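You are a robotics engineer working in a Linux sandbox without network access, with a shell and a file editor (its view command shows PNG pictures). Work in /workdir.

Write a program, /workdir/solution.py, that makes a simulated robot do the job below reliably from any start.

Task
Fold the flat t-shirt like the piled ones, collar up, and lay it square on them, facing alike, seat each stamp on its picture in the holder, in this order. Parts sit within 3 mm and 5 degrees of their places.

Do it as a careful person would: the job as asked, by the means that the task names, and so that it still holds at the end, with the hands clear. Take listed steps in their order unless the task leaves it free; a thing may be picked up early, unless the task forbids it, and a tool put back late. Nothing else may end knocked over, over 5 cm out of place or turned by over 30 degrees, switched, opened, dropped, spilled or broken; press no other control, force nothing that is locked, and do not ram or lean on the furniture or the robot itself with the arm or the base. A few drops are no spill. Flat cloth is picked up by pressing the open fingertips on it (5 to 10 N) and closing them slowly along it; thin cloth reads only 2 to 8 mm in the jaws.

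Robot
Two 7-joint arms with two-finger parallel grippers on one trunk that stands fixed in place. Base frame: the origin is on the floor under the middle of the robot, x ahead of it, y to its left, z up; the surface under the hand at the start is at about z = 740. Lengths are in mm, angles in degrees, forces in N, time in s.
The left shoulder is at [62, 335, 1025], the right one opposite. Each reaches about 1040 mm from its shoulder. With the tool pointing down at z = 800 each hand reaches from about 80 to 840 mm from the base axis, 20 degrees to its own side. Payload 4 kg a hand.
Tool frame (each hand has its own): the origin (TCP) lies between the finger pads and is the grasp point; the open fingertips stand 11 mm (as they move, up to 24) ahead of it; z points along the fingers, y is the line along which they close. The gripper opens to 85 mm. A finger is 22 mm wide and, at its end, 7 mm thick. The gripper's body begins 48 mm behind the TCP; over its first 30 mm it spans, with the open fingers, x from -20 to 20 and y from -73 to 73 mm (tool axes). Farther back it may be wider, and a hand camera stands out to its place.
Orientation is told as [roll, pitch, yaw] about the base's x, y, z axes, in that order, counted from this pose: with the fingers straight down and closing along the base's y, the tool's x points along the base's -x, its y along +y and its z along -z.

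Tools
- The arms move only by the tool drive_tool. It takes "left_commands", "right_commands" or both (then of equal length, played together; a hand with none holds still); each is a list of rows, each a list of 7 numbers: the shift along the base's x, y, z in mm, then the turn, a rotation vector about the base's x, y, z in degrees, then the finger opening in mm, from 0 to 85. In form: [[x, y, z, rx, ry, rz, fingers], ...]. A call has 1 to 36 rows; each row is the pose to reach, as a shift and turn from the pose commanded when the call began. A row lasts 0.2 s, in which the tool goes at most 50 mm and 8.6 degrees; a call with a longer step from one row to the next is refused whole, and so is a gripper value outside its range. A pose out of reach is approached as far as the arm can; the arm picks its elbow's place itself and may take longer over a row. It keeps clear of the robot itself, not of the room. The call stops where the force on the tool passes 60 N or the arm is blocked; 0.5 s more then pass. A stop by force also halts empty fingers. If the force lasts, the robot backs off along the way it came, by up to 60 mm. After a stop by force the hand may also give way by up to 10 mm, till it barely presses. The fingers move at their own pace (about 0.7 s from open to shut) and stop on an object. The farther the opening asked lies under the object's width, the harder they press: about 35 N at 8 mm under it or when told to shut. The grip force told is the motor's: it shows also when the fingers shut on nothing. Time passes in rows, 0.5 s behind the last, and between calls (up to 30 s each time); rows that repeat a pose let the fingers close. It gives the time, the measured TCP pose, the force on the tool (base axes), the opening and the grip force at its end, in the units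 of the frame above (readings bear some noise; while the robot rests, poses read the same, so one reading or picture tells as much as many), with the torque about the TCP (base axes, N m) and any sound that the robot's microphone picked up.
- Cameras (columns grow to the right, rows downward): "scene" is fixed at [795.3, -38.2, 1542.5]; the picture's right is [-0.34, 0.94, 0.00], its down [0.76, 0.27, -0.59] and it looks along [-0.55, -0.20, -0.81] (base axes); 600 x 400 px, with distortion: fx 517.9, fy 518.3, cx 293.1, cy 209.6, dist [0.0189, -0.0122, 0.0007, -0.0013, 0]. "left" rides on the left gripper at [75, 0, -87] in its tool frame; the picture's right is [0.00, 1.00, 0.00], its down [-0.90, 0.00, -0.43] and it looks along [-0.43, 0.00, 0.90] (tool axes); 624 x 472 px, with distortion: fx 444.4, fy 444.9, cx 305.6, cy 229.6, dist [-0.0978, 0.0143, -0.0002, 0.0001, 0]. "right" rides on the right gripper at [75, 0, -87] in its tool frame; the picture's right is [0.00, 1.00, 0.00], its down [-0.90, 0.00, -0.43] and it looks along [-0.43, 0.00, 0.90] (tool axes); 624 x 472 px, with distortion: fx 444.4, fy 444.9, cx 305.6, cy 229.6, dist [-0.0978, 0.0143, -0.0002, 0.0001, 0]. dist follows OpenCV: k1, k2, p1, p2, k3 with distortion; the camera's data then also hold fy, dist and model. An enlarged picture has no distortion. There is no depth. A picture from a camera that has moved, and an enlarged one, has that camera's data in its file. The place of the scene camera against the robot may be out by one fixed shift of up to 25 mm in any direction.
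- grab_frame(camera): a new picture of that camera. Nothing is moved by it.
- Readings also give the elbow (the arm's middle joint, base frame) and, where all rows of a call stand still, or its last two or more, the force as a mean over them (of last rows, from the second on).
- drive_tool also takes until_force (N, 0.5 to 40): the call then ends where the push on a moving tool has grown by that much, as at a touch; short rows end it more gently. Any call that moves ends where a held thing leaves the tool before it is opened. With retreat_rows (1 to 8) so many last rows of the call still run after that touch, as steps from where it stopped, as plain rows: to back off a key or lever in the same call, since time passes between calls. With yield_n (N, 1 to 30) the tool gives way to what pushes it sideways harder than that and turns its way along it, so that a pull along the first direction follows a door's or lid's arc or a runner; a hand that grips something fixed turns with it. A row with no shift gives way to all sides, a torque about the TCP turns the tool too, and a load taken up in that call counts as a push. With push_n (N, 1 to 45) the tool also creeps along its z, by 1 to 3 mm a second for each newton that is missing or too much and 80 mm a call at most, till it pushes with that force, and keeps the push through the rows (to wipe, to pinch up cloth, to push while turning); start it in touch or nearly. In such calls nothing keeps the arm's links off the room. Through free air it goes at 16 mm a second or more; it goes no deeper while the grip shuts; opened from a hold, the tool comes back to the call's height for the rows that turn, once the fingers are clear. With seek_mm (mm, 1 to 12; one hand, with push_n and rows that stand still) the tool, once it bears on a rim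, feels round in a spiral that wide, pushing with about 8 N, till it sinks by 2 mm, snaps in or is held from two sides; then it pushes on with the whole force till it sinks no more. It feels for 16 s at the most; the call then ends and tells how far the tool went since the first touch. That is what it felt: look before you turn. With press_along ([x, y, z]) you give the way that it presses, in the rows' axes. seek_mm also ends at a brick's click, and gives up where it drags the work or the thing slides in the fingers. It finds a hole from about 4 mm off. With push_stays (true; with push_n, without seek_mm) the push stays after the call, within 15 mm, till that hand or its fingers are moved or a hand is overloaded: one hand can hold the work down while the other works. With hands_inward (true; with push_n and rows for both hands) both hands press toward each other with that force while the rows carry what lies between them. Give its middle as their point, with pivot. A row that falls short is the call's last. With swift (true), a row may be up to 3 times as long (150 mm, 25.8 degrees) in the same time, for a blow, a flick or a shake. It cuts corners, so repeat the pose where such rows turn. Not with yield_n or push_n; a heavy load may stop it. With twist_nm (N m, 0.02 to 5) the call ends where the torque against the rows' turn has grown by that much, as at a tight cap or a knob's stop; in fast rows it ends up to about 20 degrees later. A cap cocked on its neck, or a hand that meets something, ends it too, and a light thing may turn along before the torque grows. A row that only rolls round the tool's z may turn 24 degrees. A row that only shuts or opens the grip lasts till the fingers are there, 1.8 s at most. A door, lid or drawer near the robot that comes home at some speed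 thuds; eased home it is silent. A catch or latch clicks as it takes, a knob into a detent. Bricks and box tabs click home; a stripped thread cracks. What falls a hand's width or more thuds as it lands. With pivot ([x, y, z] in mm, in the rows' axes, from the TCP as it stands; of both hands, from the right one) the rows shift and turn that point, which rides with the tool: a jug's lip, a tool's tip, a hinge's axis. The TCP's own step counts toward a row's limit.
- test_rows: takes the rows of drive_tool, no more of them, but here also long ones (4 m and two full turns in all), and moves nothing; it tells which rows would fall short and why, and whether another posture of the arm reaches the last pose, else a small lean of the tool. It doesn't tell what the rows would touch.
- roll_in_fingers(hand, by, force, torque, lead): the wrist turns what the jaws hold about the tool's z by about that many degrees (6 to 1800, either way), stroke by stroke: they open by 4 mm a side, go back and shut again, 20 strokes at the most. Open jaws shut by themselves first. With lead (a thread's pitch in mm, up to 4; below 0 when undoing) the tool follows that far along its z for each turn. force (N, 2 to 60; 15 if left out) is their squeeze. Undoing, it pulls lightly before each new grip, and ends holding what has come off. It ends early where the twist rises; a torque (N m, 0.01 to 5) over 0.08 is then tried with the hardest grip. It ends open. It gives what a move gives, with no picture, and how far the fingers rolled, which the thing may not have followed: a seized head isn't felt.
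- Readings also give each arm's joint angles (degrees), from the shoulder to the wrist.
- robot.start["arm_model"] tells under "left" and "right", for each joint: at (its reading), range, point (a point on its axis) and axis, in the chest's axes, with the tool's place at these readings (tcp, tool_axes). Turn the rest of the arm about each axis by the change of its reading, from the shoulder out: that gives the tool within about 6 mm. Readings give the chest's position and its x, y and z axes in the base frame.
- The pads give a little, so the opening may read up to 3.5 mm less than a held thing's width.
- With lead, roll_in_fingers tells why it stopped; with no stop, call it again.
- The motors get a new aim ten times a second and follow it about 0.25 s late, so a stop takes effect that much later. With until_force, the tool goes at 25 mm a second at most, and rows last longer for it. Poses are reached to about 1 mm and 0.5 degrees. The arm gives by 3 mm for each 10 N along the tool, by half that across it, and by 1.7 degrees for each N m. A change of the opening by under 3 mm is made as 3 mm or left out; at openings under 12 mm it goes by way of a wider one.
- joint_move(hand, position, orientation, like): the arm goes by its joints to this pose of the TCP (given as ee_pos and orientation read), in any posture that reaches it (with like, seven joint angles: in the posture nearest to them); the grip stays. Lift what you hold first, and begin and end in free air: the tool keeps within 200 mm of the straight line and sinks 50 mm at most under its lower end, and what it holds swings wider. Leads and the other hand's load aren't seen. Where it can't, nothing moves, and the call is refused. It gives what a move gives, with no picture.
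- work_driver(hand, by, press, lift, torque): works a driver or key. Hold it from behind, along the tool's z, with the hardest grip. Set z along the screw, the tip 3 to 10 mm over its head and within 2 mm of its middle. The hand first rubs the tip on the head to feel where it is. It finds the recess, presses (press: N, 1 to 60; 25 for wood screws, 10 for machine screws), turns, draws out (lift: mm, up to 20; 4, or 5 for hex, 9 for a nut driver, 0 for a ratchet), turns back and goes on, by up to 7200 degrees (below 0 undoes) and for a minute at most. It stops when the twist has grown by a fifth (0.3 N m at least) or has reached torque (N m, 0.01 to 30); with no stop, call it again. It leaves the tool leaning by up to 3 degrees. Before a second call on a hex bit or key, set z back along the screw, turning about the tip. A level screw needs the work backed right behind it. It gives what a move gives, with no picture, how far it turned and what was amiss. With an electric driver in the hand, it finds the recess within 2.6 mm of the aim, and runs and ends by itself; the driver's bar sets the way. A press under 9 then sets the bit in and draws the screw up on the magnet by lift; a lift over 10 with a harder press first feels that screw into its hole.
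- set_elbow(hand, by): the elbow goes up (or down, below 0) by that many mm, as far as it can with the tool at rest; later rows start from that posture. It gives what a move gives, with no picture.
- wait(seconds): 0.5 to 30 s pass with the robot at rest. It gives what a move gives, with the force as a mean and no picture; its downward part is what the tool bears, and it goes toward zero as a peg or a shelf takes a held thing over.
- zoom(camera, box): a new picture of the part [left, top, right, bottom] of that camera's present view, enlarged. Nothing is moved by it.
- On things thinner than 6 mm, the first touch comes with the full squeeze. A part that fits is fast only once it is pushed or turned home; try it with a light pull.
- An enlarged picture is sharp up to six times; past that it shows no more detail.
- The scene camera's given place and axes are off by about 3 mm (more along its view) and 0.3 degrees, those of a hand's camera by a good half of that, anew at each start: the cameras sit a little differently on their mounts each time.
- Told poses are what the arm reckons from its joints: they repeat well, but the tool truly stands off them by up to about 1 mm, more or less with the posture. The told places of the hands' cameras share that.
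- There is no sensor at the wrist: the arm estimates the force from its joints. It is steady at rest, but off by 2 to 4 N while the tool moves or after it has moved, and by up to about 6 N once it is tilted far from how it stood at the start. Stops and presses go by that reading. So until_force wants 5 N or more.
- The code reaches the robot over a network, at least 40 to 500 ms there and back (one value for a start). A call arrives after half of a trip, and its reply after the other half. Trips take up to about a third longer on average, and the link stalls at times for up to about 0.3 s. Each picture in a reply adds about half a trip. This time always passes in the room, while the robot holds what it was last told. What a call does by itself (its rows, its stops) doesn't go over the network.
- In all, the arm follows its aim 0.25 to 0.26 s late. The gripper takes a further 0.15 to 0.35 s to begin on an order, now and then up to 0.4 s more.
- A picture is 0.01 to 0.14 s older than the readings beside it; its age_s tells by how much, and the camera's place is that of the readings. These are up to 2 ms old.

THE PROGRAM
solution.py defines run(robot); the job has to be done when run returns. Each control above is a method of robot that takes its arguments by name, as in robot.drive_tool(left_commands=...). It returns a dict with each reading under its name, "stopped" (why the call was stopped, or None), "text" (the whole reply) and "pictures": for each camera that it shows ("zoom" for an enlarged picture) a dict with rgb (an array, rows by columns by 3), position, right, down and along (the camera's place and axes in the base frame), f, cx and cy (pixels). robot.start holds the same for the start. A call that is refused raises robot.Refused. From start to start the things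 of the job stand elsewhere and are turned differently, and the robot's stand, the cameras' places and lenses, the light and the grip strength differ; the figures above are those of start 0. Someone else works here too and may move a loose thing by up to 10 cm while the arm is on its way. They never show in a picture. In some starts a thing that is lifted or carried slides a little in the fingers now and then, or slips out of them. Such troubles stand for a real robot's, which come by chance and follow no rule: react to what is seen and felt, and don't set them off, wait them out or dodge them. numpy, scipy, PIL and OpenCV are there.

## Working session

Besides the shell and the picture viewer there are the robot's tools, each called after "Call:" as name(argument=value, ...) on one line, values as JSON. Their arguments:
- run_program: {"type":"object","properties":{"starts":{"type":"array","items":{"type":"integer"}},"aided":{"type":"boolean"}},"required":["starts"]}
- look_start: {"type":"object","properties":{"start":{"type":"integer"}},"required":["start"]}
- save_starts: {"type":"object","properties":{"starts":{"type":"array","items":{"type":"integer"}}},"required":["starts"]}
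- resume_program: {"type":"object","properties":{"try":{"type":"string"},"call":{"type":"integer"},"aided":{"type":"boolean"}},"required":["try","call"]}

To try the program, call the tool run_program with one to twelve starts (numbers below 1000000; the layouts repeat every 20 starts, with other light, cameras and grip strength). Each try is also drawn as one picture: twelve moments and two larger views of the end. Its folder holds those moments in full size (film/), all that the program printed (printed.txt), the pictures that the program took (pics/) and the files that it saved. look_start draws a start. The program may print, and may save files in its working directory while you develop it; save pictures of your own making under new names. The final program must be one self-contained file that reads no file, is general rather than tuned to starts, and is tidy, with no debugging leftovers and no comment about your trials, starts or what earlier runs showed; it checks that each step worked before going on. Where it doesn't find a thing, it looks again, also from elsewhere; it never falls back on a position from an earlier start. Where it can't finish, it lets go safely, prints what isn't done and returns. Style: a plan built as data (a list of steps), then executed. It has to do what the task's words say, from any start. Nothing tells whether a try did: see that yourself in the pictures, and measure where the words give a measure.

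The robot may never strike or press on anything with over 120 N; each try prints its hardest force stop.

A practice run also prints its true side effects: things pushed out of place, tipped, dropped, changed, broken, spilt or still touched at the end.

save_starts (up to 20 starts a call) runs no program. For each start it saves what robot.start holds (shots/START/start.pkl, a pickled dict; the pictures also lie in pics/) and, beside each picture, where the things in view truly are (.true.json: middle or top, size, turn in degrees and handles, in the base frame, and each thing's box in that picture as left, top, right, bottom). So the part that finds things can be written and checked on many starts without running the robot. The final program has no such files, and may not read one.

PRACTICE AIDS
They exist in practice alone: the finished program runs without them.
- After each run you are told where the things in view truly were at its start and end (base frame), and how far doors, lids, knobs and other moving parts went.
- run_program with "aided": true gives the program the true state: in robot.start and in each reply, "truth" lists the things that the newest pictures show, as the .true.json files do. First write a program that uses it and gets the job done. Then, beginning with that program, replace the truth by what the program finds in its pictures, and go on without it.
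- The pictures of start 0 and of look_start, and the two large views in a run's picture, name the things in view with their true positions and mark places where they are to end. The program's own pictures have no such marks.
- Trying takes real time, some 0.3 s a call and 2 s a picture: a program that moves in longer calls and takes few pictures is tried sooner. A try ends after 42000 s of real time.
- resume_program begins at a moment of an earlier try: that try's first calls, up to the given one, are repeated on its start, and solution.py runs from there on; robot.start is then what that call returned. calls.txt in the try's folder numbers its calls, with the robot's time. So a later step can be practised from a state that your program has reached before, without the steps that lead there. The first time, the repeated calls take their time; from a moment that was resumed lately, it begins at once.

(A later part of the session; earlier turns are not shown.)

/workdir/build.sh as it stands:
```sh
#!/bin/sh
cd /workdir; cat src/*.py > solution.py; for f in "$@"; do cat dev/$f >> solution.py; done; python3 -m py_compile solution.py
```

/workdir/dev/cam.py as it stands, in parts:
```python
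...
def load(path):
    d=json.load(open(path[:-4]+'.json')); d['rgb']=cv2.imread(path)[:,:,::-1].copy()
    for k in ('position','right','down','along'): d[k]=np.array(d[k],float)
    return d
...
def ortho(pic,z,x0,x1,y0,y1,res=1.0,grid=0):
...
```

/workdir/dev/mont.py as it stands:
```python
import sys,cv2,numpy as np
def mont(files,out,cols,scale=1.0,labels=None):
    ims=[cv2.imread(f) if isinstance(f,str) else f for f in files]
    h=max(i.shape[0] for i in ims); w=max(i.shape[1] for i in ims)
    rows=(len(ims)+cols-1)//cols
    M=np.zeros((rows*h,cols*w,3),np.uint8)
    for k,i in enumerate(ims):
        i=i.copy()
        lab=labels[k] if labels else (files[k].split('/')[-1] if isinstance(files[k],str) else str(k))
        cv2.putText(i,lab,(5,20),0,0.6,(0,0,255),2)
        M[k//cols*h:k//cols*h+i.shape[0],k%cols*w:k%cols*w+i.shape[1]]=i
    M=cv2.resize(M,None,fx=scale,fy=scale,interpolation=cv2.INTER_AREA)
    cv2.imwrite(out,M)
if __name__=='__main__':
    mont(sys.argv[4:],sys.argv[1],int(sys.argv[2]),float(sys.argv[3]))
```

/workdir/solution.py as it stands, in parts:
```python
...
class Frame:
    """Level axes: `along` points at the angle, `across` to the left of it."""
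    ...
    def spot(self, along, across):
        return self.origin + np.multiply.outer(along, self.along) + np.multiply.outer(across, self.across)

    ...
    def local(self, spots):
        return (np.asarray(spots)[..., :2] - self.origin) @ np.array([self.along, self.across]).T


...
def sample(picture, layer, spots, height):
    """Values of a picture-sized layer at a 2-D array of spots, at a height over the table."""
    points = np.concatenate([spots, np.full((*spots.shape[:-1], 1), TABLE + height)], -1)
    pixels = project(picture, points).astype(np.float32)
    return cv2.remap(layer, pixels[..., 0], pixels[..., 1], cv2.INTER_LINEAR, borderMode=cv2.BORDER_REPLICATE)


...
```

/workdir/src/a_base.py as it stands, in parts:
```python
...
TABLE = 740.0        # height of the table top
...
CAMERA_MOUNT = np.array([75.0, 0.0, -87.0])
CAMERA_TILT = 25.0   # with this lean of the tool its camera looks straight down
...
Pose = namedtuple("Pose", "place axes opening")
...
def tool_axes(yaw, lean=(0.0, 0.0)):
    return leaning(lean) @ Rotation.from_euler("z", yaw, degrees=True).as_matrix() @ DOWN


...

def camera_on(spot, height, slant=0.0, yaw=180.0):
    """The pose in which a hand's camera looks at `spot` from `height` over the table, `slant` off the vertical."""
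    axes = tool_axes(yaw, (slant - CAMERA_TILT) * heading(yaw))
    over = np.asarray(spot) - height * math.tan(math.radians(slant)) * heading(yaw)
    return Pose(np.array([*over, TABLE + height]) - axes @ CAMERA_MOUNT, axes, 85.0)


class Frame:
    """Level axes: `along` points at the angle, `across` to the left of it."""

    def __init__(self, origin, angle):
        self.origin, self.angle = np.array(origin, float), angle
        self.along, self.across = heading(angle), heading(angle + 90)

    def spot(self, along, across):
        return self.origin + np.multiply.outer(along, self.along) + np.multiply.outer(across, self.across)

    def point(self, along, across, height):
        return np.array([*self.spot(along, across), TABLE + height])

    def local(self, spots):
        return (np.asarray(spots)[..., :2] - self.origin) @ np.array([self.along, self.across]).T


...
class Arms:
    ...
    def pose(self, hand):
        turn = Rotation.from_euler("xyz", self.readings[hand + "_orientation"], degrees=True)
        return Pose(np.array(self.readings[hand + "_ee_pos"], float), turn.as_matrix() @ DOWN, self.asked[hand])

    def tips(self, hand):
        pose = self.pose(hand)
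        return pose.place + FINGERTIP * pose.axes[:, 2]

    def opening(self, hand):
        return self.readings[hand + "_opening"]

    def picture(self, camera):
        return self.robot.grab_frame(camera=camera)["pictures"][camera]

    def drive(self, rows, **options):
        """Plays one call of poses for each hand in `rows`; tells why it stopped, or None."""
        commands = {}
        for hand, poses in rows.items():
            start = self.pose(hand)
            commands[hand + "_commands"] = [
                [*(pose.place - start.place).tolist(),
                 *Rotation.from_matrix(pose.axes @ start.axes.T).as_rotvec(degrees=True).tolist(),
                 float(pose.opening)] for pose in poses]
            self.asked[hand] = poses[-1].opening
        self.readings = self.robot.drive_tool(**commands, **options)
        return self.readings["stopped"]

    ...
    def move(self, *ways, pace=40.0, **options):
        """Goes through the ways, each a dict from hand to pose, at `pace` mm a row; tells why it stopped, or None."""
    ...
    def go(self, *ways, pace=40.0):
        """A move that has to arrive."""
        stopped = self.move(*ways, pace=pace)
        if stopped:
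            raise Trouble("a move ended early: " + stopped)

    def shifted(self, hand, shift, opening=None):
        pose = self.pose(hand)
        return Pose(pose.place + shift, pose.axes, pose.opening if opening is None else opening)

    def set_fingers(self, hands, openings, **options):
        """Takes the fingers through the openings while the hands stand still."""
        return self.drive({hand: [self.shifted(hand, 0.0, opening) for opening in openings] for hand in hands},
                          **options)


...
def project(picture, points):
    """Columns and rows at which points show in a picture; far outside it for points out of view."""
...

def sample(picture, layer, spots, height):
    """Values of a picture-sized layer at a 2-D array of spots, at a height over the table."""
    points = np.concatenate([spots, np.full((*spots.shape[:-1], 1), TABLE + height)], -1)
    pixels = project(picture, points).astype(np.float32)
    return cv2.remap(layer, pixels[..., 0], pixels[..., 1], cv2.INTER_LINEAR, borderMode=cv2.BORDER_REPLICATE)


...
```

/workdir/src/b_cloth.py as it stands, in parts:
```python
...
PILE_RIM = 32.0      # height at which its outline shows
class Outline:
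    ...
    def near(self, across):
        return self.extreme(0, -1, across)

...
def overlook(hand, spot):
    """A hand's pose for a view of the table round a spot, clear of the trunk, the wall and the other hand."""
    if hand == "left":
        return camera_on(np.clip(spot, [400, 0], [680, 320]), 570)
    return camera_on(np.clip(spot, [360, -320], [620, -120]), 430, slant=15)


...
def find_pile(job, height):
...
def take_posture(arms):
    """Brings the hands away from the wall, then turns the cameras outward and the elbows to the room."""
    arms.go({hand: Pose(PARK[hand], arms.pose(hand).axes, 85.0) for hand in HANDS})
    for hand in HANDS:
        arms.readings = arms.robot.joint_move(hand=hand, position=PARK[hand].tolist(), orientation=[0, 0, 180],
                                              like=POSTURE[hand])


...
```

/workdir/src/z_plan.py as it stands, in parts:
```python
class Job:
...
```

View /workdir/dev/m.jpg

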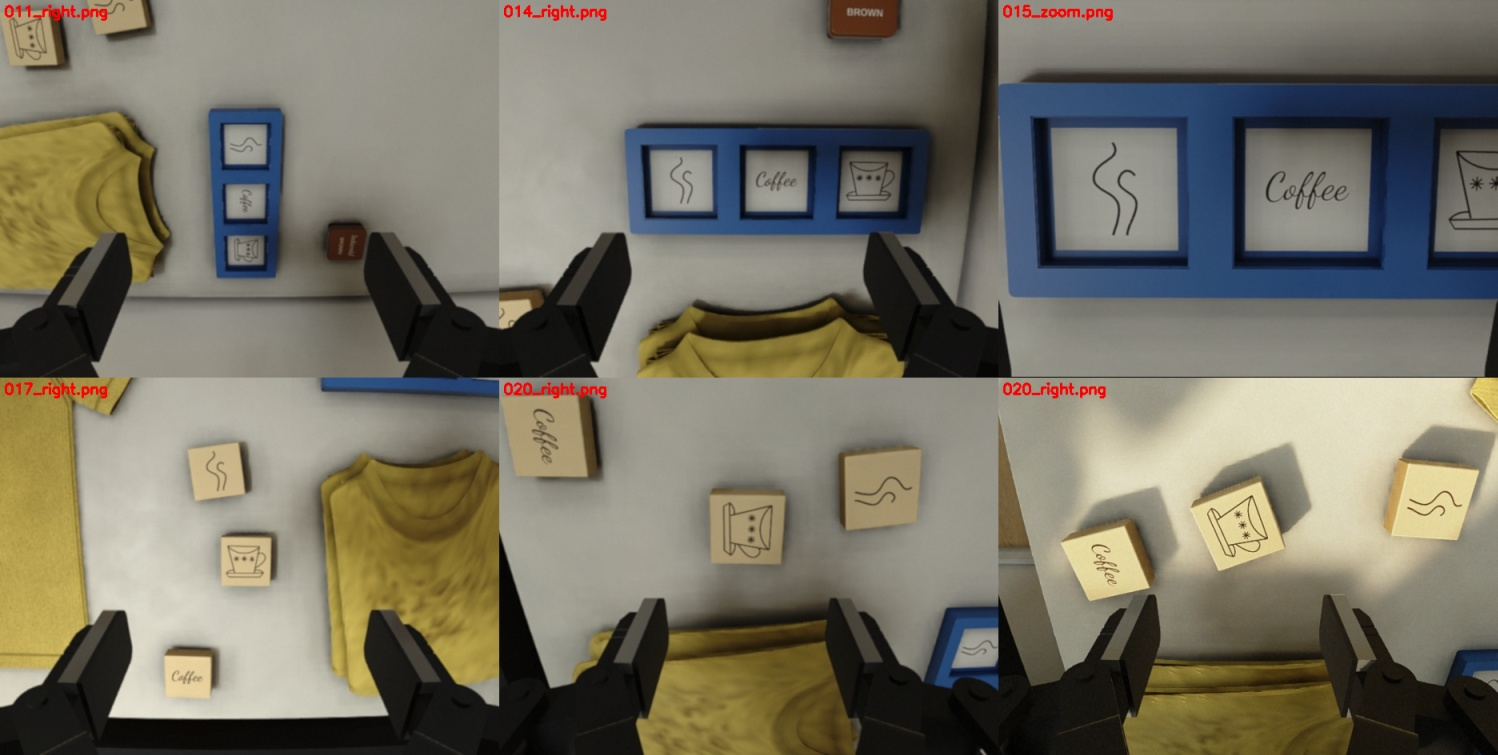

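```bash
cd /workdir && cat > dev/x.py <<'E'
import sys; sys.path.insert(0,'dev')
from cam import *; from mont import mont
ims=[]
for f,z in (('015_zoom',755),('014_right',755),('011_right',755),('014_right',744),('011_right',744)):
    p=load('runs/012_start4/pics/%s.png'%f)
    im=ortho(p,z,515,605,-455,-245,0.25); im=np.clip(im*1.6,0,255).astype(np.uint8)
    for y in range(-450,-245,10): cv2.line(im,((y+455)*4,0),((y+455)*4,10 if y%50 else 25),(0,0,255),1)
    for x in range(520,605,10): cv2.line(im,(0,(x-515)*4),(10 if x!=560 else 25,(x-515)*4),(0,0,255),1)
    ims.append(im)
mont(ims,'dev/m.jpg',2,1.0)
E
python3 dev/x.py
```

```text
(no output)
```

View /workdir/dev/m.jpg

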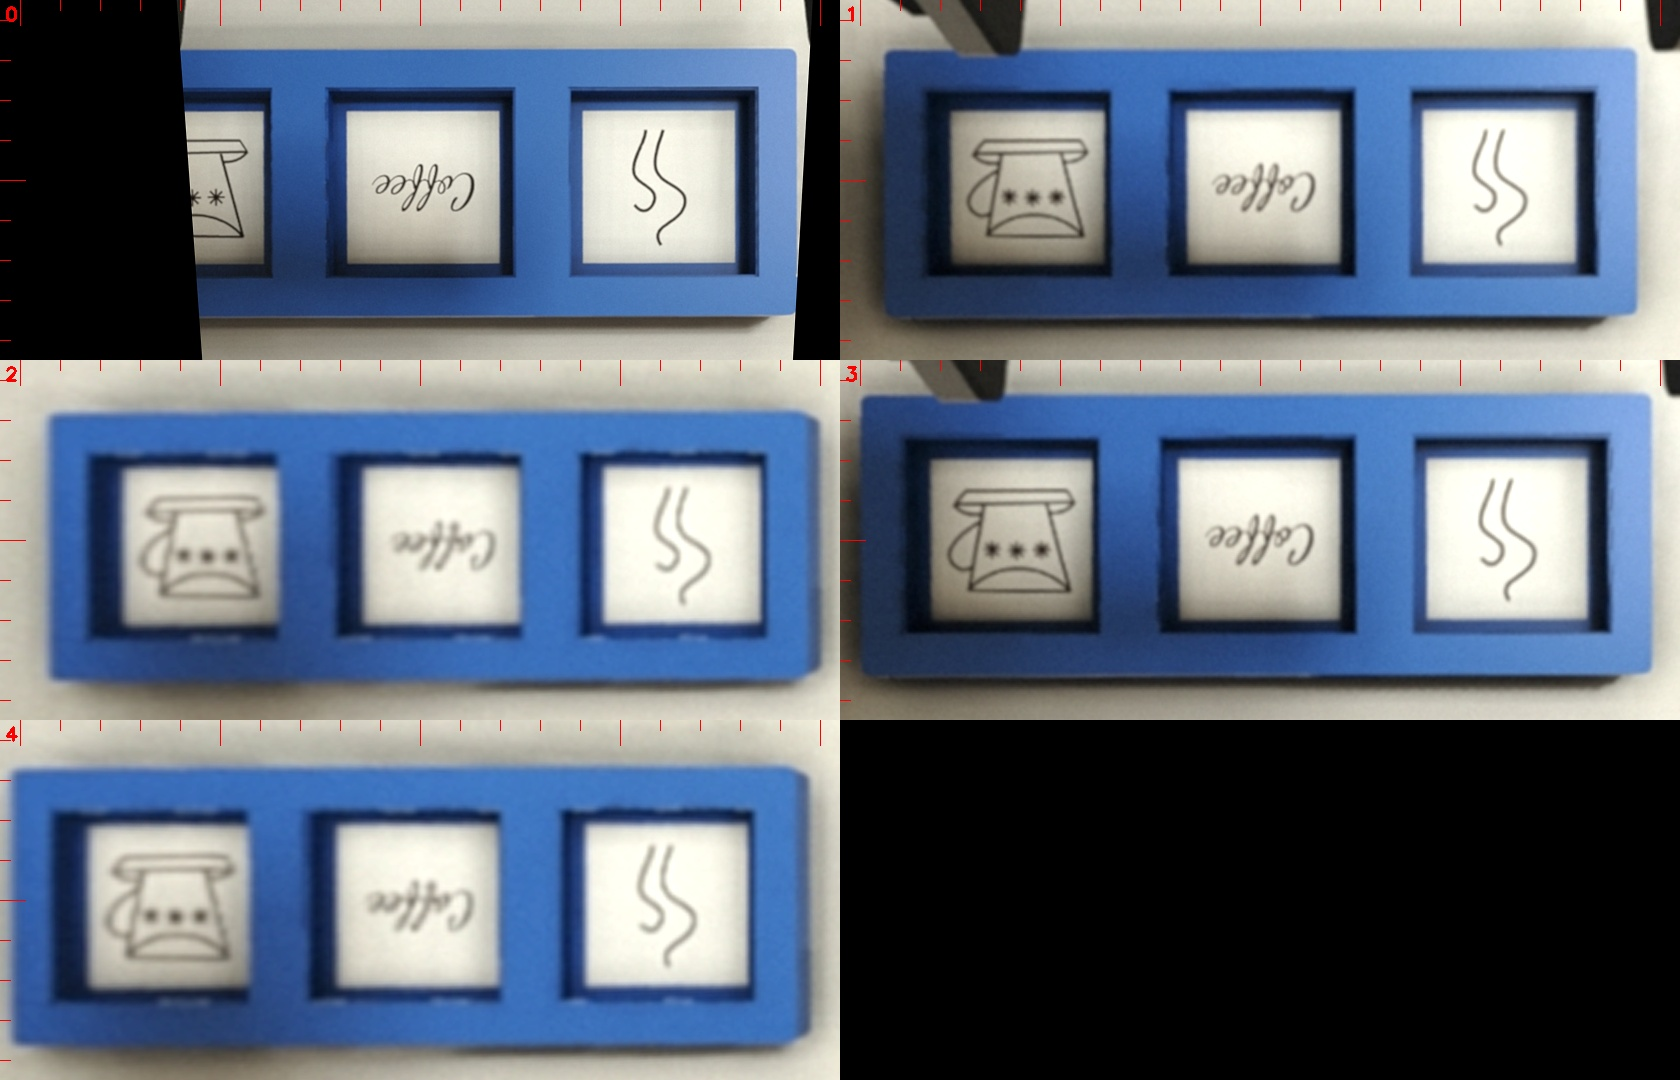

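```bash
cd /workdir
cat > dev/x.py <<'E'
import sys; sys.path.insert(0,'dev'); sys.path.insert(0,'.')
from cam import *; from mont import mont
import solution as S, glob
for s in range(20):
    T={}
    for f in glob.glob(f'shots/{s}/pics/*.true.json'):
        for t in json.load(open(f))['things']: T[t['name']+(str(t['centre'][2]) if 'folded' in t['name'] else '')]=t
    st=[t for n,t in T.items() if 'wooden' in n]; out=[]
    pile=[t for n,t in T.items() if 'folded' in n]
    for a in st:
        F=S.Frame(a['centre'][:2],a['yaw']+90)
        u,v=np.meshgrid([-36,-28,28,36],np.linspace(-11,11,9)); P=F.spot(u,v).reshape(-1,2)
        d=99
        for b in st:
            if b is not a:
                L=np.abs(S.Frame(b['centre'][:2],b['yaw']).local(P))-22.5
                d=min(d,np.linalg.norm(np.maximum(L,0),axis=1).min())
        dp=min(np.linalg.norm(np.maximum(np.abs(S.Frame(b['centre'][:2],b['yaw']).local(F.origin))-[94.5,114.5],0)) for b in pile)
        out.append('%s %3.0f/%3.0f'%(a['name'][7:10],d,dp))
    print(s,out)
p=load('runs/012_start4/pics/014_right.png'); q=load('runs/012_start4/pics/020_right.png'); r=load('runs/012_start16/pics/020_right.png')
ims=[ortho(p,746,535,585,y-25,y+25,.2) for y in (-412,-350,-288)]
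def rect(p,c,a):
    u,v=np.meshgrid(np.arange(-25,25,.2),np.arange(-25,25,.2),indexing='ij')
    return S.sample(p,p['rgb'],S.Frame(c,a).spot(u,v),19)[:,:,::-1].copy()
ims+=[rect(q,(373,-185),-1),rect(r,(311,-168),14),rect(q,(453,-160),7)]
mont(ims,'dev/m.jpg',3,1.0)
E
python3 dev/x.py
```

```text
0 ['cof   8/ 93', 'cup   7/ 93', 'ste  46/127']
1 ['cof  39/ 70', 'cup  44/111', 'ste  47/114']
2 ['cof  26/ 68', 'cup  27/ 63', 'ste  45/ 91']
3 ['cof  25/ 71', 'cup  20/ 83', 'ste  31/ 83']
4 ['cof  60/130', 'cup  23/ 67', 'ste  21/ 88']
5 ['cof  28/ 80', 'cup  18/ 62', 'ste  16/ 97']
6 ['cof  11/ 60', 'cup  16/ 96', 'ste  52/ 85']
7 ['cof  13/ 61', 'cup  13/ 85', 'ste  29/124']
8 ['cof  39/ 55', 'cup  40/ 76', 'ste  41/107']
9 ['cof  15/110', 'cup  17/ 87', 'ste  53/ 72']
10 ['cof  17/115', 'cup  16/113', 'ste  64/ 78']
11 ['cof  24/109', 'cup  29/ 78', 'ste  26/120']
12 ['cof  42/ 69', 'cup  22/ 97', 'ste  16/ 80']
13 ['cof  13/113', 'cup  18/115', 'ste  60/ 96']
14 ['cof  10/ 60', 'cup  10/ 63', 'ste  23/100']
15 ['cof  42/ 91', 'cup  39/ 96', 'ste  36/127']
16 ['cof  30/ 78', 'cup  30/104', 'ste  56/122']
17 ['cof  21/114', 'cup  20/102', 'ste  45/ 63']
18 ['cof  21/ 69', 'cup  23/101', 'ste  27/ 96']
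19 ['cof  26/ 73', 'cup  18/ 72', 'ste  14/106']
```

View /workdir/dev/m.jpg

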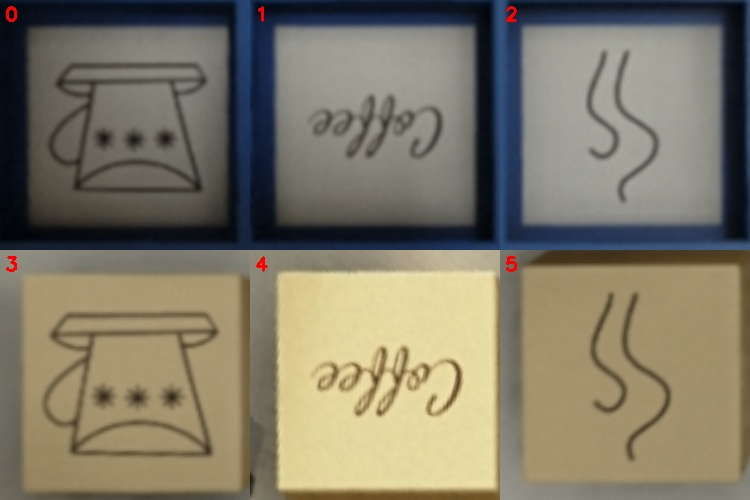

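```bash
cd /workdir && python3 - <<'E'
p='/workdir/src/a_base.py'; s=open(p).read()
a=s.index('def camera_on'); b=s.index('class Frame')
s=s[:a]+'''def camera_on(spot, eye, height):
    """The pose that has a hand's camera at `height` over the spot `eye`, looking at `spot`, picture top ahead."""
    aim = np.degrees(np.arctan2(np.subtract(spot, eye), height))
    axes = tool_axes(180, [CAMERA_TILT + aim[0], aim[1]])
    return Pose(np.array([*eye, TABLE + height]) - axes @ CAMERA_MOUNT, axes, 85.0)


'''+s[b:]
s=s.replace('''def sample(picture, layer, spots, height):
    """Values of a picture-sized layer at a 2-D array of spots, at a height over the table."""
    points = np.concatenate([spots, np.full((*spots.shape[:-1], 1), TABLE + height)], -1)
    pixels = project(picture, points).astype(np.float32)
    return cv2.remap(layer, pixels[..., 0], pixels[..., 1], cv2.INTER_LINEAR, borderMode=cv2.BORDER_REPLICATE)
''','''def sample(picture, layer, points):
    """Values of a picture-sized layer at an array of points; zero out of view."""
    return ndimage.map_coordinates(layer, np.moveaxis(project(picture, points), -1, 0)[::-1], order=1)
''')
s=s.replace('''    def drive(self, rows, **options):''','''    def zoom(self, picture, camera, points):
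        """An enlarged picture of the part of `picture` that holds the points."""
        pixels = project(picture, points).reshape(-1, 2)
        corners = np.clip([pixels.min(0), pixels.max(0)], 0, picture["rgb"].shape[1::-1])
        return self.robot.zoom(camera=camera, box=corners.round().astype(int).ravel().tolist())["pictures"]["zoom"]

    def drive(self, rows, **options):''')
open(p,'w').write(s)
p='/workdir/src/b_cloth.py'; s=open(p).read()
s=s.replace('''        return camera_on(np.clip(spot, [400, 0], [680, 320]), 570)
    return camera_on(np.clip(spot, [360, -320], [620, -120]), 430, slant=15)''','''        eye = np.clip(spot, [400, 0], [680, 320])
        return camera_on(eye, eye, 570)
    eye = np.clip(np.add(spot, [100, 0]), [470, -320], [720, 0])
    return camera_on(np.clip(np.subtract(spot, [15, 0]), eye - [150, 110], eye + [0, 110]), eye, 430)''')
open(p,'w').write(s)
E
cat > src/c_stamps.py <<'E'


# ---------------------------------------------------------------- seeing stamps

STAMP_SIDE, STAMP_TOP = 44.0, 19.0   # side of a stamp's pictured top, and its height over the table
LABEL_SIDE, LABEL_TOP = 40.0, 5.0    # the same for the picture on a pocket's floor
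HOLDER_TOP = 15.0
PATCH = np.stack(np.meshgrid(*[np.linspace(-0.42, 0.42, 75)] * 2, indexing="ij"), -1)
SURE = 0.7                           # a drawing is recognised from this correlation on


class Face(namedtuple("Face", "x y height angle tilt", defaults=[0.0])):
    """Where a square picture lies: its middle, the way its top points, and its tilt about that line."""

    @property
    def spot(self):
        return np.array([self.x, self.y])

    @property
    def place(self):
        return np.array([self.x, self.y, TABLE + self.height])

    @property
    def axes(self):
        return Rotation.from_euler("xz", [self.tilt, self.angle], degrees=True).as_matrix()

    def points(self, offsets):
        return self.place + offsets @ self.axes[:, :2].T


def ink(picture, place):
    """How much darker than its ground each pixel is, for fine lines as far off as `place`."""
    scale = picture["f"] / ((place - picture["position"]) @ picture["along"])
    grey = cv2.GaussianBlur(picture["rgb"][..., :2].mean(-1).astype(np.float32), (0, 0), 0.6) + 4
    brush = cv2.getStructuringElement(cv2.MORPH_ELLIPSE, (2 * round(2.5 * scale) + 1,) * 2)
    return cv2.GaussianBlur(1 - grey / cv2.morphologyEx(grey, cv2.MORPH_CLOSE, brush), (0, 0), 0.7 * scale)


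def standard(values):
    values = values - values.mean()
    return (values / max(np.linalg.norm(values), 1e-9)).ravel()


def search(picture, layer, drawing, side, near, reach, turn):
    """The level face, within `reach` and `turn` of the face `near`, that looks most like a drawing."""
    size = 2 * round(0.42 * side) + 1
    pitch = 0.84 * side / (size - 1)
    template = cv2.resize(drawing, (size, size), interpolation=cv2.INTER_AREA)
    half = round(reach / pitch) + size
    steps = np.arange(-half, half + 1) * pitch
    field = sample(picture, layer, near.points(np.stack(np.meshgrid(steps, steps, indexing="ij"), -1)))
    field += np.random.default_rng(0).normal(0, 0.1 * template.std(), field.shape).astype(np.float32)
    found = []
    for angle in np.arange(-turn, turn + 1, 6.0):
        turned = cv2.warpAffine(field, cv2.getRotationMatrix2D((half, half), -angle, 1), field.shape,
                                borderMode=cv2.BORDER_REFLECT)
        _, score, _, (column, row) = cv2.minMaxLoc(cv2.matchTemplate(turned, template, cv2.TM_CCOEFF_NORMED))
        face = near._replace(angle=near.angle + angle)
        x, y, _ = face.points((np.array([row, column]) + size // 2 - half) * pitch)
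        found.append((score, face._replace(x=x, y=y)))
    return max(found)[1]


def locate(picture, drawing, side, near, reach, turn, free=("x", "y", "angle"), blind=None):
    """Finds a drawing on a square of the given side, and fits the face's `free` figures to it; None if it is not there."""
    layer = ink(picture, near.place)
    if blind is not None:
        layer[blind] = 0
    rough = search(picture, layer, drawing, side, near, reach, turn)

    def face(change):
        return rough._replace(**{name: getattr(rough, name) + step for name, step in zip(free, change)})

    def misfit(change):
        return standard(sample(picture, layer, face(change - 100).points(PATCH * side))) - standard(drawing)
    fit = optimize.least_squares(misfit, np.full(len(free), 100.0), diff_step=5e-4, method="dogbox", max_nfev=40)
    return face(fit.x - 100) if 1 - fit.cost > SURE else None


def blue_mask(picture):
    red, _, blue = (cv2.GaussianBlur(picture["rgb"].astype(np.float32), (0, 0), 0.8) + 4).transpose(2, 0, 1)
    return ndimage.binary_opening(blue > 1.55 * red, iterations=1)
E
cat > dev/t3.py <<'E'

def run(robot):
    job=Job(robot); arms=job.arms
    T={t['name']:t for t in (robot.start['truth']['things'] if isinstance(robot.start['truth'],dict) else robot.start['truth'])}
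    take_posture(arms)
    job.pile = find_pile(job, PILE_RIM); print(job.pile)
    H=np.array(T['blue stamp holder']['centre'][:2])
    arms.go({'right':camera_on(H-[45,0],H+[15,25],270)}); p=arms.picture('right')
    arms.zoom(p,'right',Face(*H,15,0).points(np.array([[45,105],[-45,-105]])))
    arms.go({'right':camera_on((420,-170),(500,-170),380)}); arms.picture('right')
    def over(f,r): return {'right':Pose(f.place+[0,0,22+r],tool_axes(270+f.angle),56)}
    for k in (-62,62):
        arms.go(over(Face(H[0],H[1]+k,5,0),92)); arms.picture('right')
    t=T['wooden steam stamp']; f=Face(*t['centre'][:2],19,t['yaw']+90)
    arms.go(over(f,92)); arms.picture('right')
    arms.go(over(f,10)); print(arms.move(over(f,-10),until_force=8)); arms.picture('right')
    arms.set_fingers(['right'],[36]); arms.picture('right'); print(arms.opening('right'),arms.readings['right_finger_force'],arms.tips('right'))
    arms.go({'right':arms.shifted('right',[0,0,32])}); arms.picture('right')
    g=Face(H[0],H[1]+62,23,0)
    def hold(f,r): return {'right':over(f,r)['right']._replace(opening=36)}
    arms.go(hold(g._replace(y=f.y),18),hold(g,18)); arms.picture('right')
    print(arms.move(hold(g,-14),until_force=8),arms.pose('right').place,arms.readings['right_force']); arms.picture('right')
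    arms.set_fingers(['right'],[56]); arms.go(over(g,92)); arms.picture('right')
E
./build.sh dbg.py t3.py
```

```text
(no output)
```

Call:
run_program(starts=[11,16,19,24,32,47], aided=true)

```text
start 11: the program ran to its end; ended at 54 s after 32 calls; force stops 0; side effects: none; picture: runs/013_start11/film.png
truly, at the start (base frame, mm): stamped yellow t-shirt middle [481.0, 20.0, 742.0], its own corners (two of the hem, then the upper outer ends) [[249.0, 187.0, 742.0], [250.0, -146.0, 742.0], [596.0, -232.0, 743.0], [596.0, 273.0, 743.0]], the middle of its top edge [684.0, 20.0, 742.0], 100% lying open; wooden coffee stamp middle [288.0, -182.0, 749.0], turned -112.0 degrees; wooden cup stamp middle [368.0, -222.0, 749.0], turned -92.0 degrees; wooden steam stamp middle [451.0, -185.0, 749.0], turned -74.0 degrees; folded yellow t-shirt middle [355.0, -395.0, 771.0], turned -93.0 degrees; folded yellow t-shirt middle [365.0, -395.0, 750.0], turned -96.0 degrees; blue stamp holder middle [560.0, -400.0, 747.0], turned -90.0 degrees; brown ink cube middle [670.0, -450.0, 749.0], turned -90.0 degrees
truly, at the end (base frame, mm): stamped yellow t-shirt middle [481.0, 20.0, 742.0], its own corners (two of the hem, then the upper outer ends) [[249.0, 187.0, 742.0], [250.0, -146.0, 742.0], [596.0, -232.0, 743.0], [596.0, 273.0, 743.0]], the middle of its top edge [684.0, 20.0, 742.0], 100% lying open; wooden coffee stamp middle [288.0, -182.0, 749.0], turned -112.0 degrees; wooden cup stamp middle [368.0, -222.0, 749.0], turned -92.0 degrees; wooden steam stamp middle [560.0, -338.0, 757.0], turned -90.0 degrees; blue stamp holder middle [560.0, -400.0, 747.0], turned -90.0 degrees; brown ink cube middle [670.0, -450.0, 749.0],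 turned -90.0 degrees; folded yellow t-shirt middle [355.0, -395.0, 771.0], turned -93.0 degrees; folded yellow t-shirt middle [365.0, -395.0, 750.0], turned -96.0 degrees
224 x 184 mm at 357, -394, turned -3.8 degrees
None
44.8 32.6 [ 450.35971469 -185.31147557  747.20003655]
stopped in row 1 (right hand): the force on the tool changed by as much as was asked; the commanded pose now lies on the row's line, as far along as the tool got [ 560.3 -338.   779.3] [1.4, 0.1, 0.8]

start 16: the program ran to its end; ended at 55 s after 30 calls; force stops 0; side effects: none; picture: runs/013_start16/film.png
truly, at the start (base frame, mm): stamped yellow t-shirt middle [518.0, 141.0, 742.0], its own corners (two of the hem, then the upper outer ends) [[290.0, 311.0, 742.0], [284.0, -21.0, 742.0], [628.0, -113.0, 743.0], [637.0, 391.0, 743.0]], the middle of its top edge [721.0, 137.0, 742.0], 100% lying open; wooden coffee stamp middle [311.0, -168.0, 749.0], turned -76.0 degrees; wooden cup stamp middle [397.0, -143.0, 749.0], turned -69.0 degrees; wooden steam stamp middle [515.0, -126.0, 749.0], turned -93.0 degrees; folded yellow t-shirt middle [396.0, -346.0, 771.0], turned -88.0 degrees; folded yellow t-shirt middle [406.0, -342.0, 750.0], turned -91.0 degrees; blue stamp holder middle [610.0, -350.0, 747.0], turned -90.0 degrees; brown ink cube middle [720.0, -400.0, 749.0], turned -90.0 degrees
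truly, at the end (base frame, mm): stamped yellow t-shirt middle [518.0, 141.0, 742.0], its own corners (two of the hem, then the upper outer ends) [[290.0, 311.0, 742.0], [284.0, -21.0, 742.0], [628.0, -113.0, 743.0], [637.0, 391.0, 743.0]], the middle of its top edge [721.0, 137.0, 742.0], 100% lying open; wooden coffee stamp middle [311.0, -168.0, 749.0], turned -76.0 degrees; wooden cup stamp middle [397.0, -143.0, 749.0], turned -69.0 degrees; wooden steam stamp middle [610.0, -288.0, 757.0], turned -90.0 degrees; blue stamp holder middle [610.0, -350.0, 747.0], turned -90.0 degrees; brown ink cube middle [720.0, -400.0, 749.0], turned -90.0 degrees; folded yellow t-shirt middle [396.0, -346.0, 771.0], turned -88.0 degrees; folded yellow t-shirt middle [406.0, -342.0, 750.0], turned -91.0 degrees
224 x 183 mm at 401, -343, turned 1.7 degrees
None
44.8 24.3 [ 514.76051567 -125.85583925  747.70007311]
stopped in row 1 (right hand): the force on the tool changed by as much as was asked; the commanded pose now lies on the row's line, as far along as the tool got [ 610.  -288.   779.5] [-1.4, 0.1, -1.2]

start 19: the program ran to its end; ended at 47 s after 30 calls; force stops 0; side effects: none; picture: runs/013_start19/film.png
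truly, at the start (base frame, mm): stamped yellow t-shirt middle [471.0, 115.0, 742.0], its own corners (two of the hem, then the upper outer ends) [[244.0, 288.0, 742.0], [235.0, -45.0, 742.0], [578.0, -140.0, 743.0], [593.0, 364.0, 743.0]], the middle of its top edge [674.0, 109.0, 742.0], 100% lying open; wooden coffee stamp middle [253.0, -174.0, 749.0], turned -66.0 degrees; wooden cup stamp middle [338.0, -180.0, 749.0], turned -101.0 degrees; wooden steam stamp middle [414.0, -152.0, 749.0], turned -85.0 degrees; folded yellow t-shirt middle [363.0, -350.0, 771.0], turned -93.0 degrees; blue stamp holder middle [560.0, -350.0, 747.0], turned -90.0 degrees; folded yellow t-shirt middle [373.0, -350.0, 750.0], turned -95.0 degrees; brown ink cube middle [670.0, -400.0, 749.0], turned -90.0 degrees
truly, at the end (base frame, mm): stamped yellow t-shirt middle [471.0, 115.0, 742.0], its own corners (two of the hem, then the upper outer ends) [[244.0, 288.0, 742.0], [235.0, -45.0, 742.0], [578.0, -140.0, 743.0], [593.0, 364.0, 743.0]], the middle of its top edge [674.0, 109.0, 742.0], 100% lying open; wooden steam stamp middle [559.0, -289.0, 757.0], turned -90.0 degrees; blue stamp holder middle [560.0, -350.0, 747.0], turned -90.0 degrees; brown ink cube middle [670.0, -400.0, 749.0], turned -90.0 degrees; folded yellow t-shirt middle [363.0, -350.0, 771.0], turned -93.0 degrees; folded yellow t-shirt middle [373.0, -350.0, 750.0], turned -95.0 degrees
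228 x 186 mm at 366, -352, turned -3.4 degrees
None
44.8 43.5 [ 413.73145039 -152.37132738  748.20036554]
stopped in row 1 (right hand): the force on the tool changed by as much as was asked; the commanded pose now lies on the row's line, as far along as the tool got [ 559.4 -288.3  782.5] [-0.2, -0.4, 0.9]

start 24: the program ran to its end; ended at 46 s after 30 calls; force stops 0; side effects: none; picture: runs/013_start24/film.png
truly, at the start (base frame, mm): stamped yellow t-shirt middle [490.0, 140.0, 742.0], its own corners (two of the hem, then the upper outer ends) [[258.0, 306.0, 742.0], [259.0, -27.0, 742.0], [606.0, -112.0, 743.0], [604.0, 393.0, 743.0]], the middle of its top edge [693.0, 141.0, 742.0], 100% lying open; wooden coffee stamp middle [259.0, -128.0, 749.0], turned -92.0 degrees; wooden cup stamp middle [374.0, -185.0, 749.0], turned -91.0 degrees; wooden steam stamp middle [454.0, -160.0, 749.0], turned -83.0 degrees; folded yellow t-shirt middle [359.0, -355.0, 771.0], turned -84.0 degrees; folded yellow t-shirt middle [371.0, -347.0, 750.0], turned -87.0 degrees; blue stamp holder middle [560.0, -350.0, 747.0], turned -90.0 degrees; brown ink cube middle [670.0, -400.0, 749.0], turned -90.0 degrees
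truly, at the end (base frame, mm): stamped yellow t-shirt middle [490.0, 140.0, 742.0], its own corners (two of the hem, then the upper outer ends) [[258.0, 306.0, 742.0], [259.0, -27.0, 742.0], [606.0, -112.0, 743.0], [604.0, 393.0, 743.0]], the middle of its top edge [693.0, 141.0, 742.0], 100% lying open; wooden coffee stamp middle [259.0, -128.0, 749.0], turned -92.0 degrees; wooden cup stamp middle [374.0, -185.0, 749.0], turned -91.0 degrees; wooden steam stamp middle [561.0, -288.0, 757.0], turned -90.0 degrees; blue stamp holder middle [560.0, -350.0, 747.0], turned -90.0 degrees; brown ink cube middle [670.0, -400.0, 749.0], turned -90.0 degrees; folded yellow t-shirt middle [359.0, -355.0, 771.0], turned -84.0 degrees; folded yellow t-shirt middle [371.0, -347.0, 750.0], turned -87.0 degrees
226 x 182 mm at 365, -356, turned 5.5 degrees
None
44.8 33.2 [ 453.47373881 -159.72983112  747.40036554]
stopped in row 1 (right hand): the force on the tool changed by as much as was asked; the commanded pose now lies on the row's line, as far along as the tool got [ 560.  -288.3  779.5] [0.4, -0.6, 0.6]

start 32: the program ran to its end; ended at 55 s after 30 calls; force stops 0; side effects: none; picture: runs/013_start32/film.png
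truly, at the start (base frame, mm): stamped yellow t-shirt middle [512.0, 135.0, 742.0], its own corners (two of the hem, then the upper outer ends) [[293.0, 317.0, 742.0], [270.0, -15.0, 742.0], [609.0, -125.0, 743.0], [644.0, 378.0, 743.0]], the middle of its top edge [714.0, 120.0, 742.0], 100% lying open; wooden coffee stamp middle [266.0, -190.0, 749.0], turned -83.0 degrees; wooden cup stamp middle [365.0, -167.0, 749.0], turned -83.0 degrees; wooden steam stamp middle [444.0, -188.0, 749.0], turned -105.0 degrees; blue stamp holder middle [560.0, -350.0, 747.0], turned -90.0 degrees; folded yellow t-shirt middle [363.0, -362.0, 771.0], turned -90.0 degrees; folded yellow t-shirt middle [373.0, -359.0, 750.0], turned -93.0 degrees; brown ink cube middle [670.0, -400.0, 749.0], turned -90.0 degrees
truly, at the end (base frame, mm): stamped yellow t-shirt middle [512.0, 135.0, 742.0], its own corners (two of the hem, then the upper outer ends) [[293.0, 317.0, 742.0], [270.0, -15.0, 742.0], [609.0, -125.0, 743.0], [644.0, 378.0, 743.0]], the middle of its top edge [714.0, 120.0, 742.0], 100% lying open; wooden coffee stamp middle [266.0, -190.0, 749.0], turned -83.0 degrees; wooden cup stamp middle [365.0, -167.0, 749.0], turned -83.0 degrees; wooden steam stamp middle [560.0, -287.0, 757.0], turned -90.0 degrees; blue stamp holder middle [560.0, -350.0, 747.0], turned -90.0 degrees; brown ink cube middle [670.0, -400.0, 749.0], turned -90.0 degrees; folded yellow t-shirt middle [363.0, -362.0, 771.0], turned -90.0 degrees; folded yellow t-shirt middle [373.0, -359.0, 750.0], turned -93.0 degrees
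229 x 186 mm at 367, -362, turned -0.0 degrees
None
44.9 43.5 [ 444.60049932 -187.88638221  747.6004752 ]
stopped in row 1 (right hand): the force on the tool changed by as much as was asked; the commanded pose now lies on the row's line, as far along as the tool got [ 560.1 -287.8  779.5] [0.3, 0.2, 2.1]

start 47: the program ran to its end; ended at 46 s after 30 calls; force stops 0; side effects: none; picture: runs/013_start47/film.png
truly, at the start (base frame, mm): stamped yellow t-shirt middle [516.0, 129.0, 742.0], its own corners (two of the hem, then the upper outer ends) [[276.0, 283.0, 742.0], [294.0, -49.0, 742.0], [644.0, -116.0, 743.0], [617.0, 387.0, 743.0]], the middle of its top edge [719.0, 140.0, 742.0], 100% lying open; wooden coffee stamp middle [324.0, -187.0, 749.0], turned -81.0 degrees; wooden cup stamp middle [393.0, -164.0, 749.0], turned -81.0 degrees; wooden steam stamp middle [477.0, -127.0, 749.0], turned -92.0 degrees; folded yellow t-shirt middle [390.0, -349.0, 771.0], turned -88.0 degrees; folded yellow t-shirt middle [400.0, -344.0, 750.0], turned -91.0 degrees; blue stamp holder middle [610.0, -350.0, 747.0], turned -90.0 degrees; brown ink cube middle [720.0, -400.0, 749.0], turned -90.0 degrees
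truly, at the end (base frame, mm): stamped yellow t-shirt middle [516.0, 129.0, 742.0], its own corners (two of the hem, then the upper outer ends) [[276.0, 283.0, 742.0], [294.0, -49.0, 742.0], [644.0, -116.0, 743.0], [617.0, 387.0, 743.0]], the middle of its top edge [719.0, 140.0, 742.0], 100% lying open; wooden coffee stamp middle [324.0, -187.0, 749.0], turned -81.0 degrees; wooden cup stamp middle [393.0, -164.0, 749.0], turned -81.0 degrees; wooden steam stamp middle [611.0, -289.0, 757.0], turned -90.0 degrees; blue stamp holder middle [610.0, -350.0, 747.0], turned -90.0 degrees; brown ink cube middle [720.0, -400.0, 749.0], turned -90.0 degrees; folded yellow t-shirt middle [390.0, -349.0, 771.0], turned -88.0 degrees; folded yellow t-shirt middle [400.0, -344.0, 750.0], turned -91.0 degrees
226 x 185 mm at 391, -349, turned 1.6 degrees
None
45.2 31.4 [ 476.97023566 -126.92182762  747.10073108]
stopped in row 1 (right hand): the force on the tool changed by as much as was asked; the commanded pose now lies on the row's line, as far along as the tool got [ 610.8 -288.4  779.1] [-0.3, 0.5, 0.9]
```

```bash
cd /workdir
ls runs/013_start16/pics/*.png | tr '\n' ' '; python3 dev/mont.py dev/m.jpg 4 0.65 $(ls runs/013_start16/pics/*.png | grep -v 000_)
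```

```text
runs/013_start16/pics/000_left.png runs/013_start16/pics/000_right.png runs/013_start16/pics/000_scene.png runs/013_start16/pics/007_right.png runs/013_start16/pics/009_right.png runs/013_start16/pics/010_zoom.png runs/013_start16/pics/013_right.png runs/013_start16/pics/016_right.png runs/013_start16/pics/018_right.png runs/013_start16/pics/021_right.png runs/013_start16/pics/024_right.png runs/013_start16/pics/027_right.png runs/013_start16/pics/029_right.png runs/013_start16/pics/032_right.png runs/013_start16/pics/034_right.png runs/013_start16/pics/038_right.png 
```

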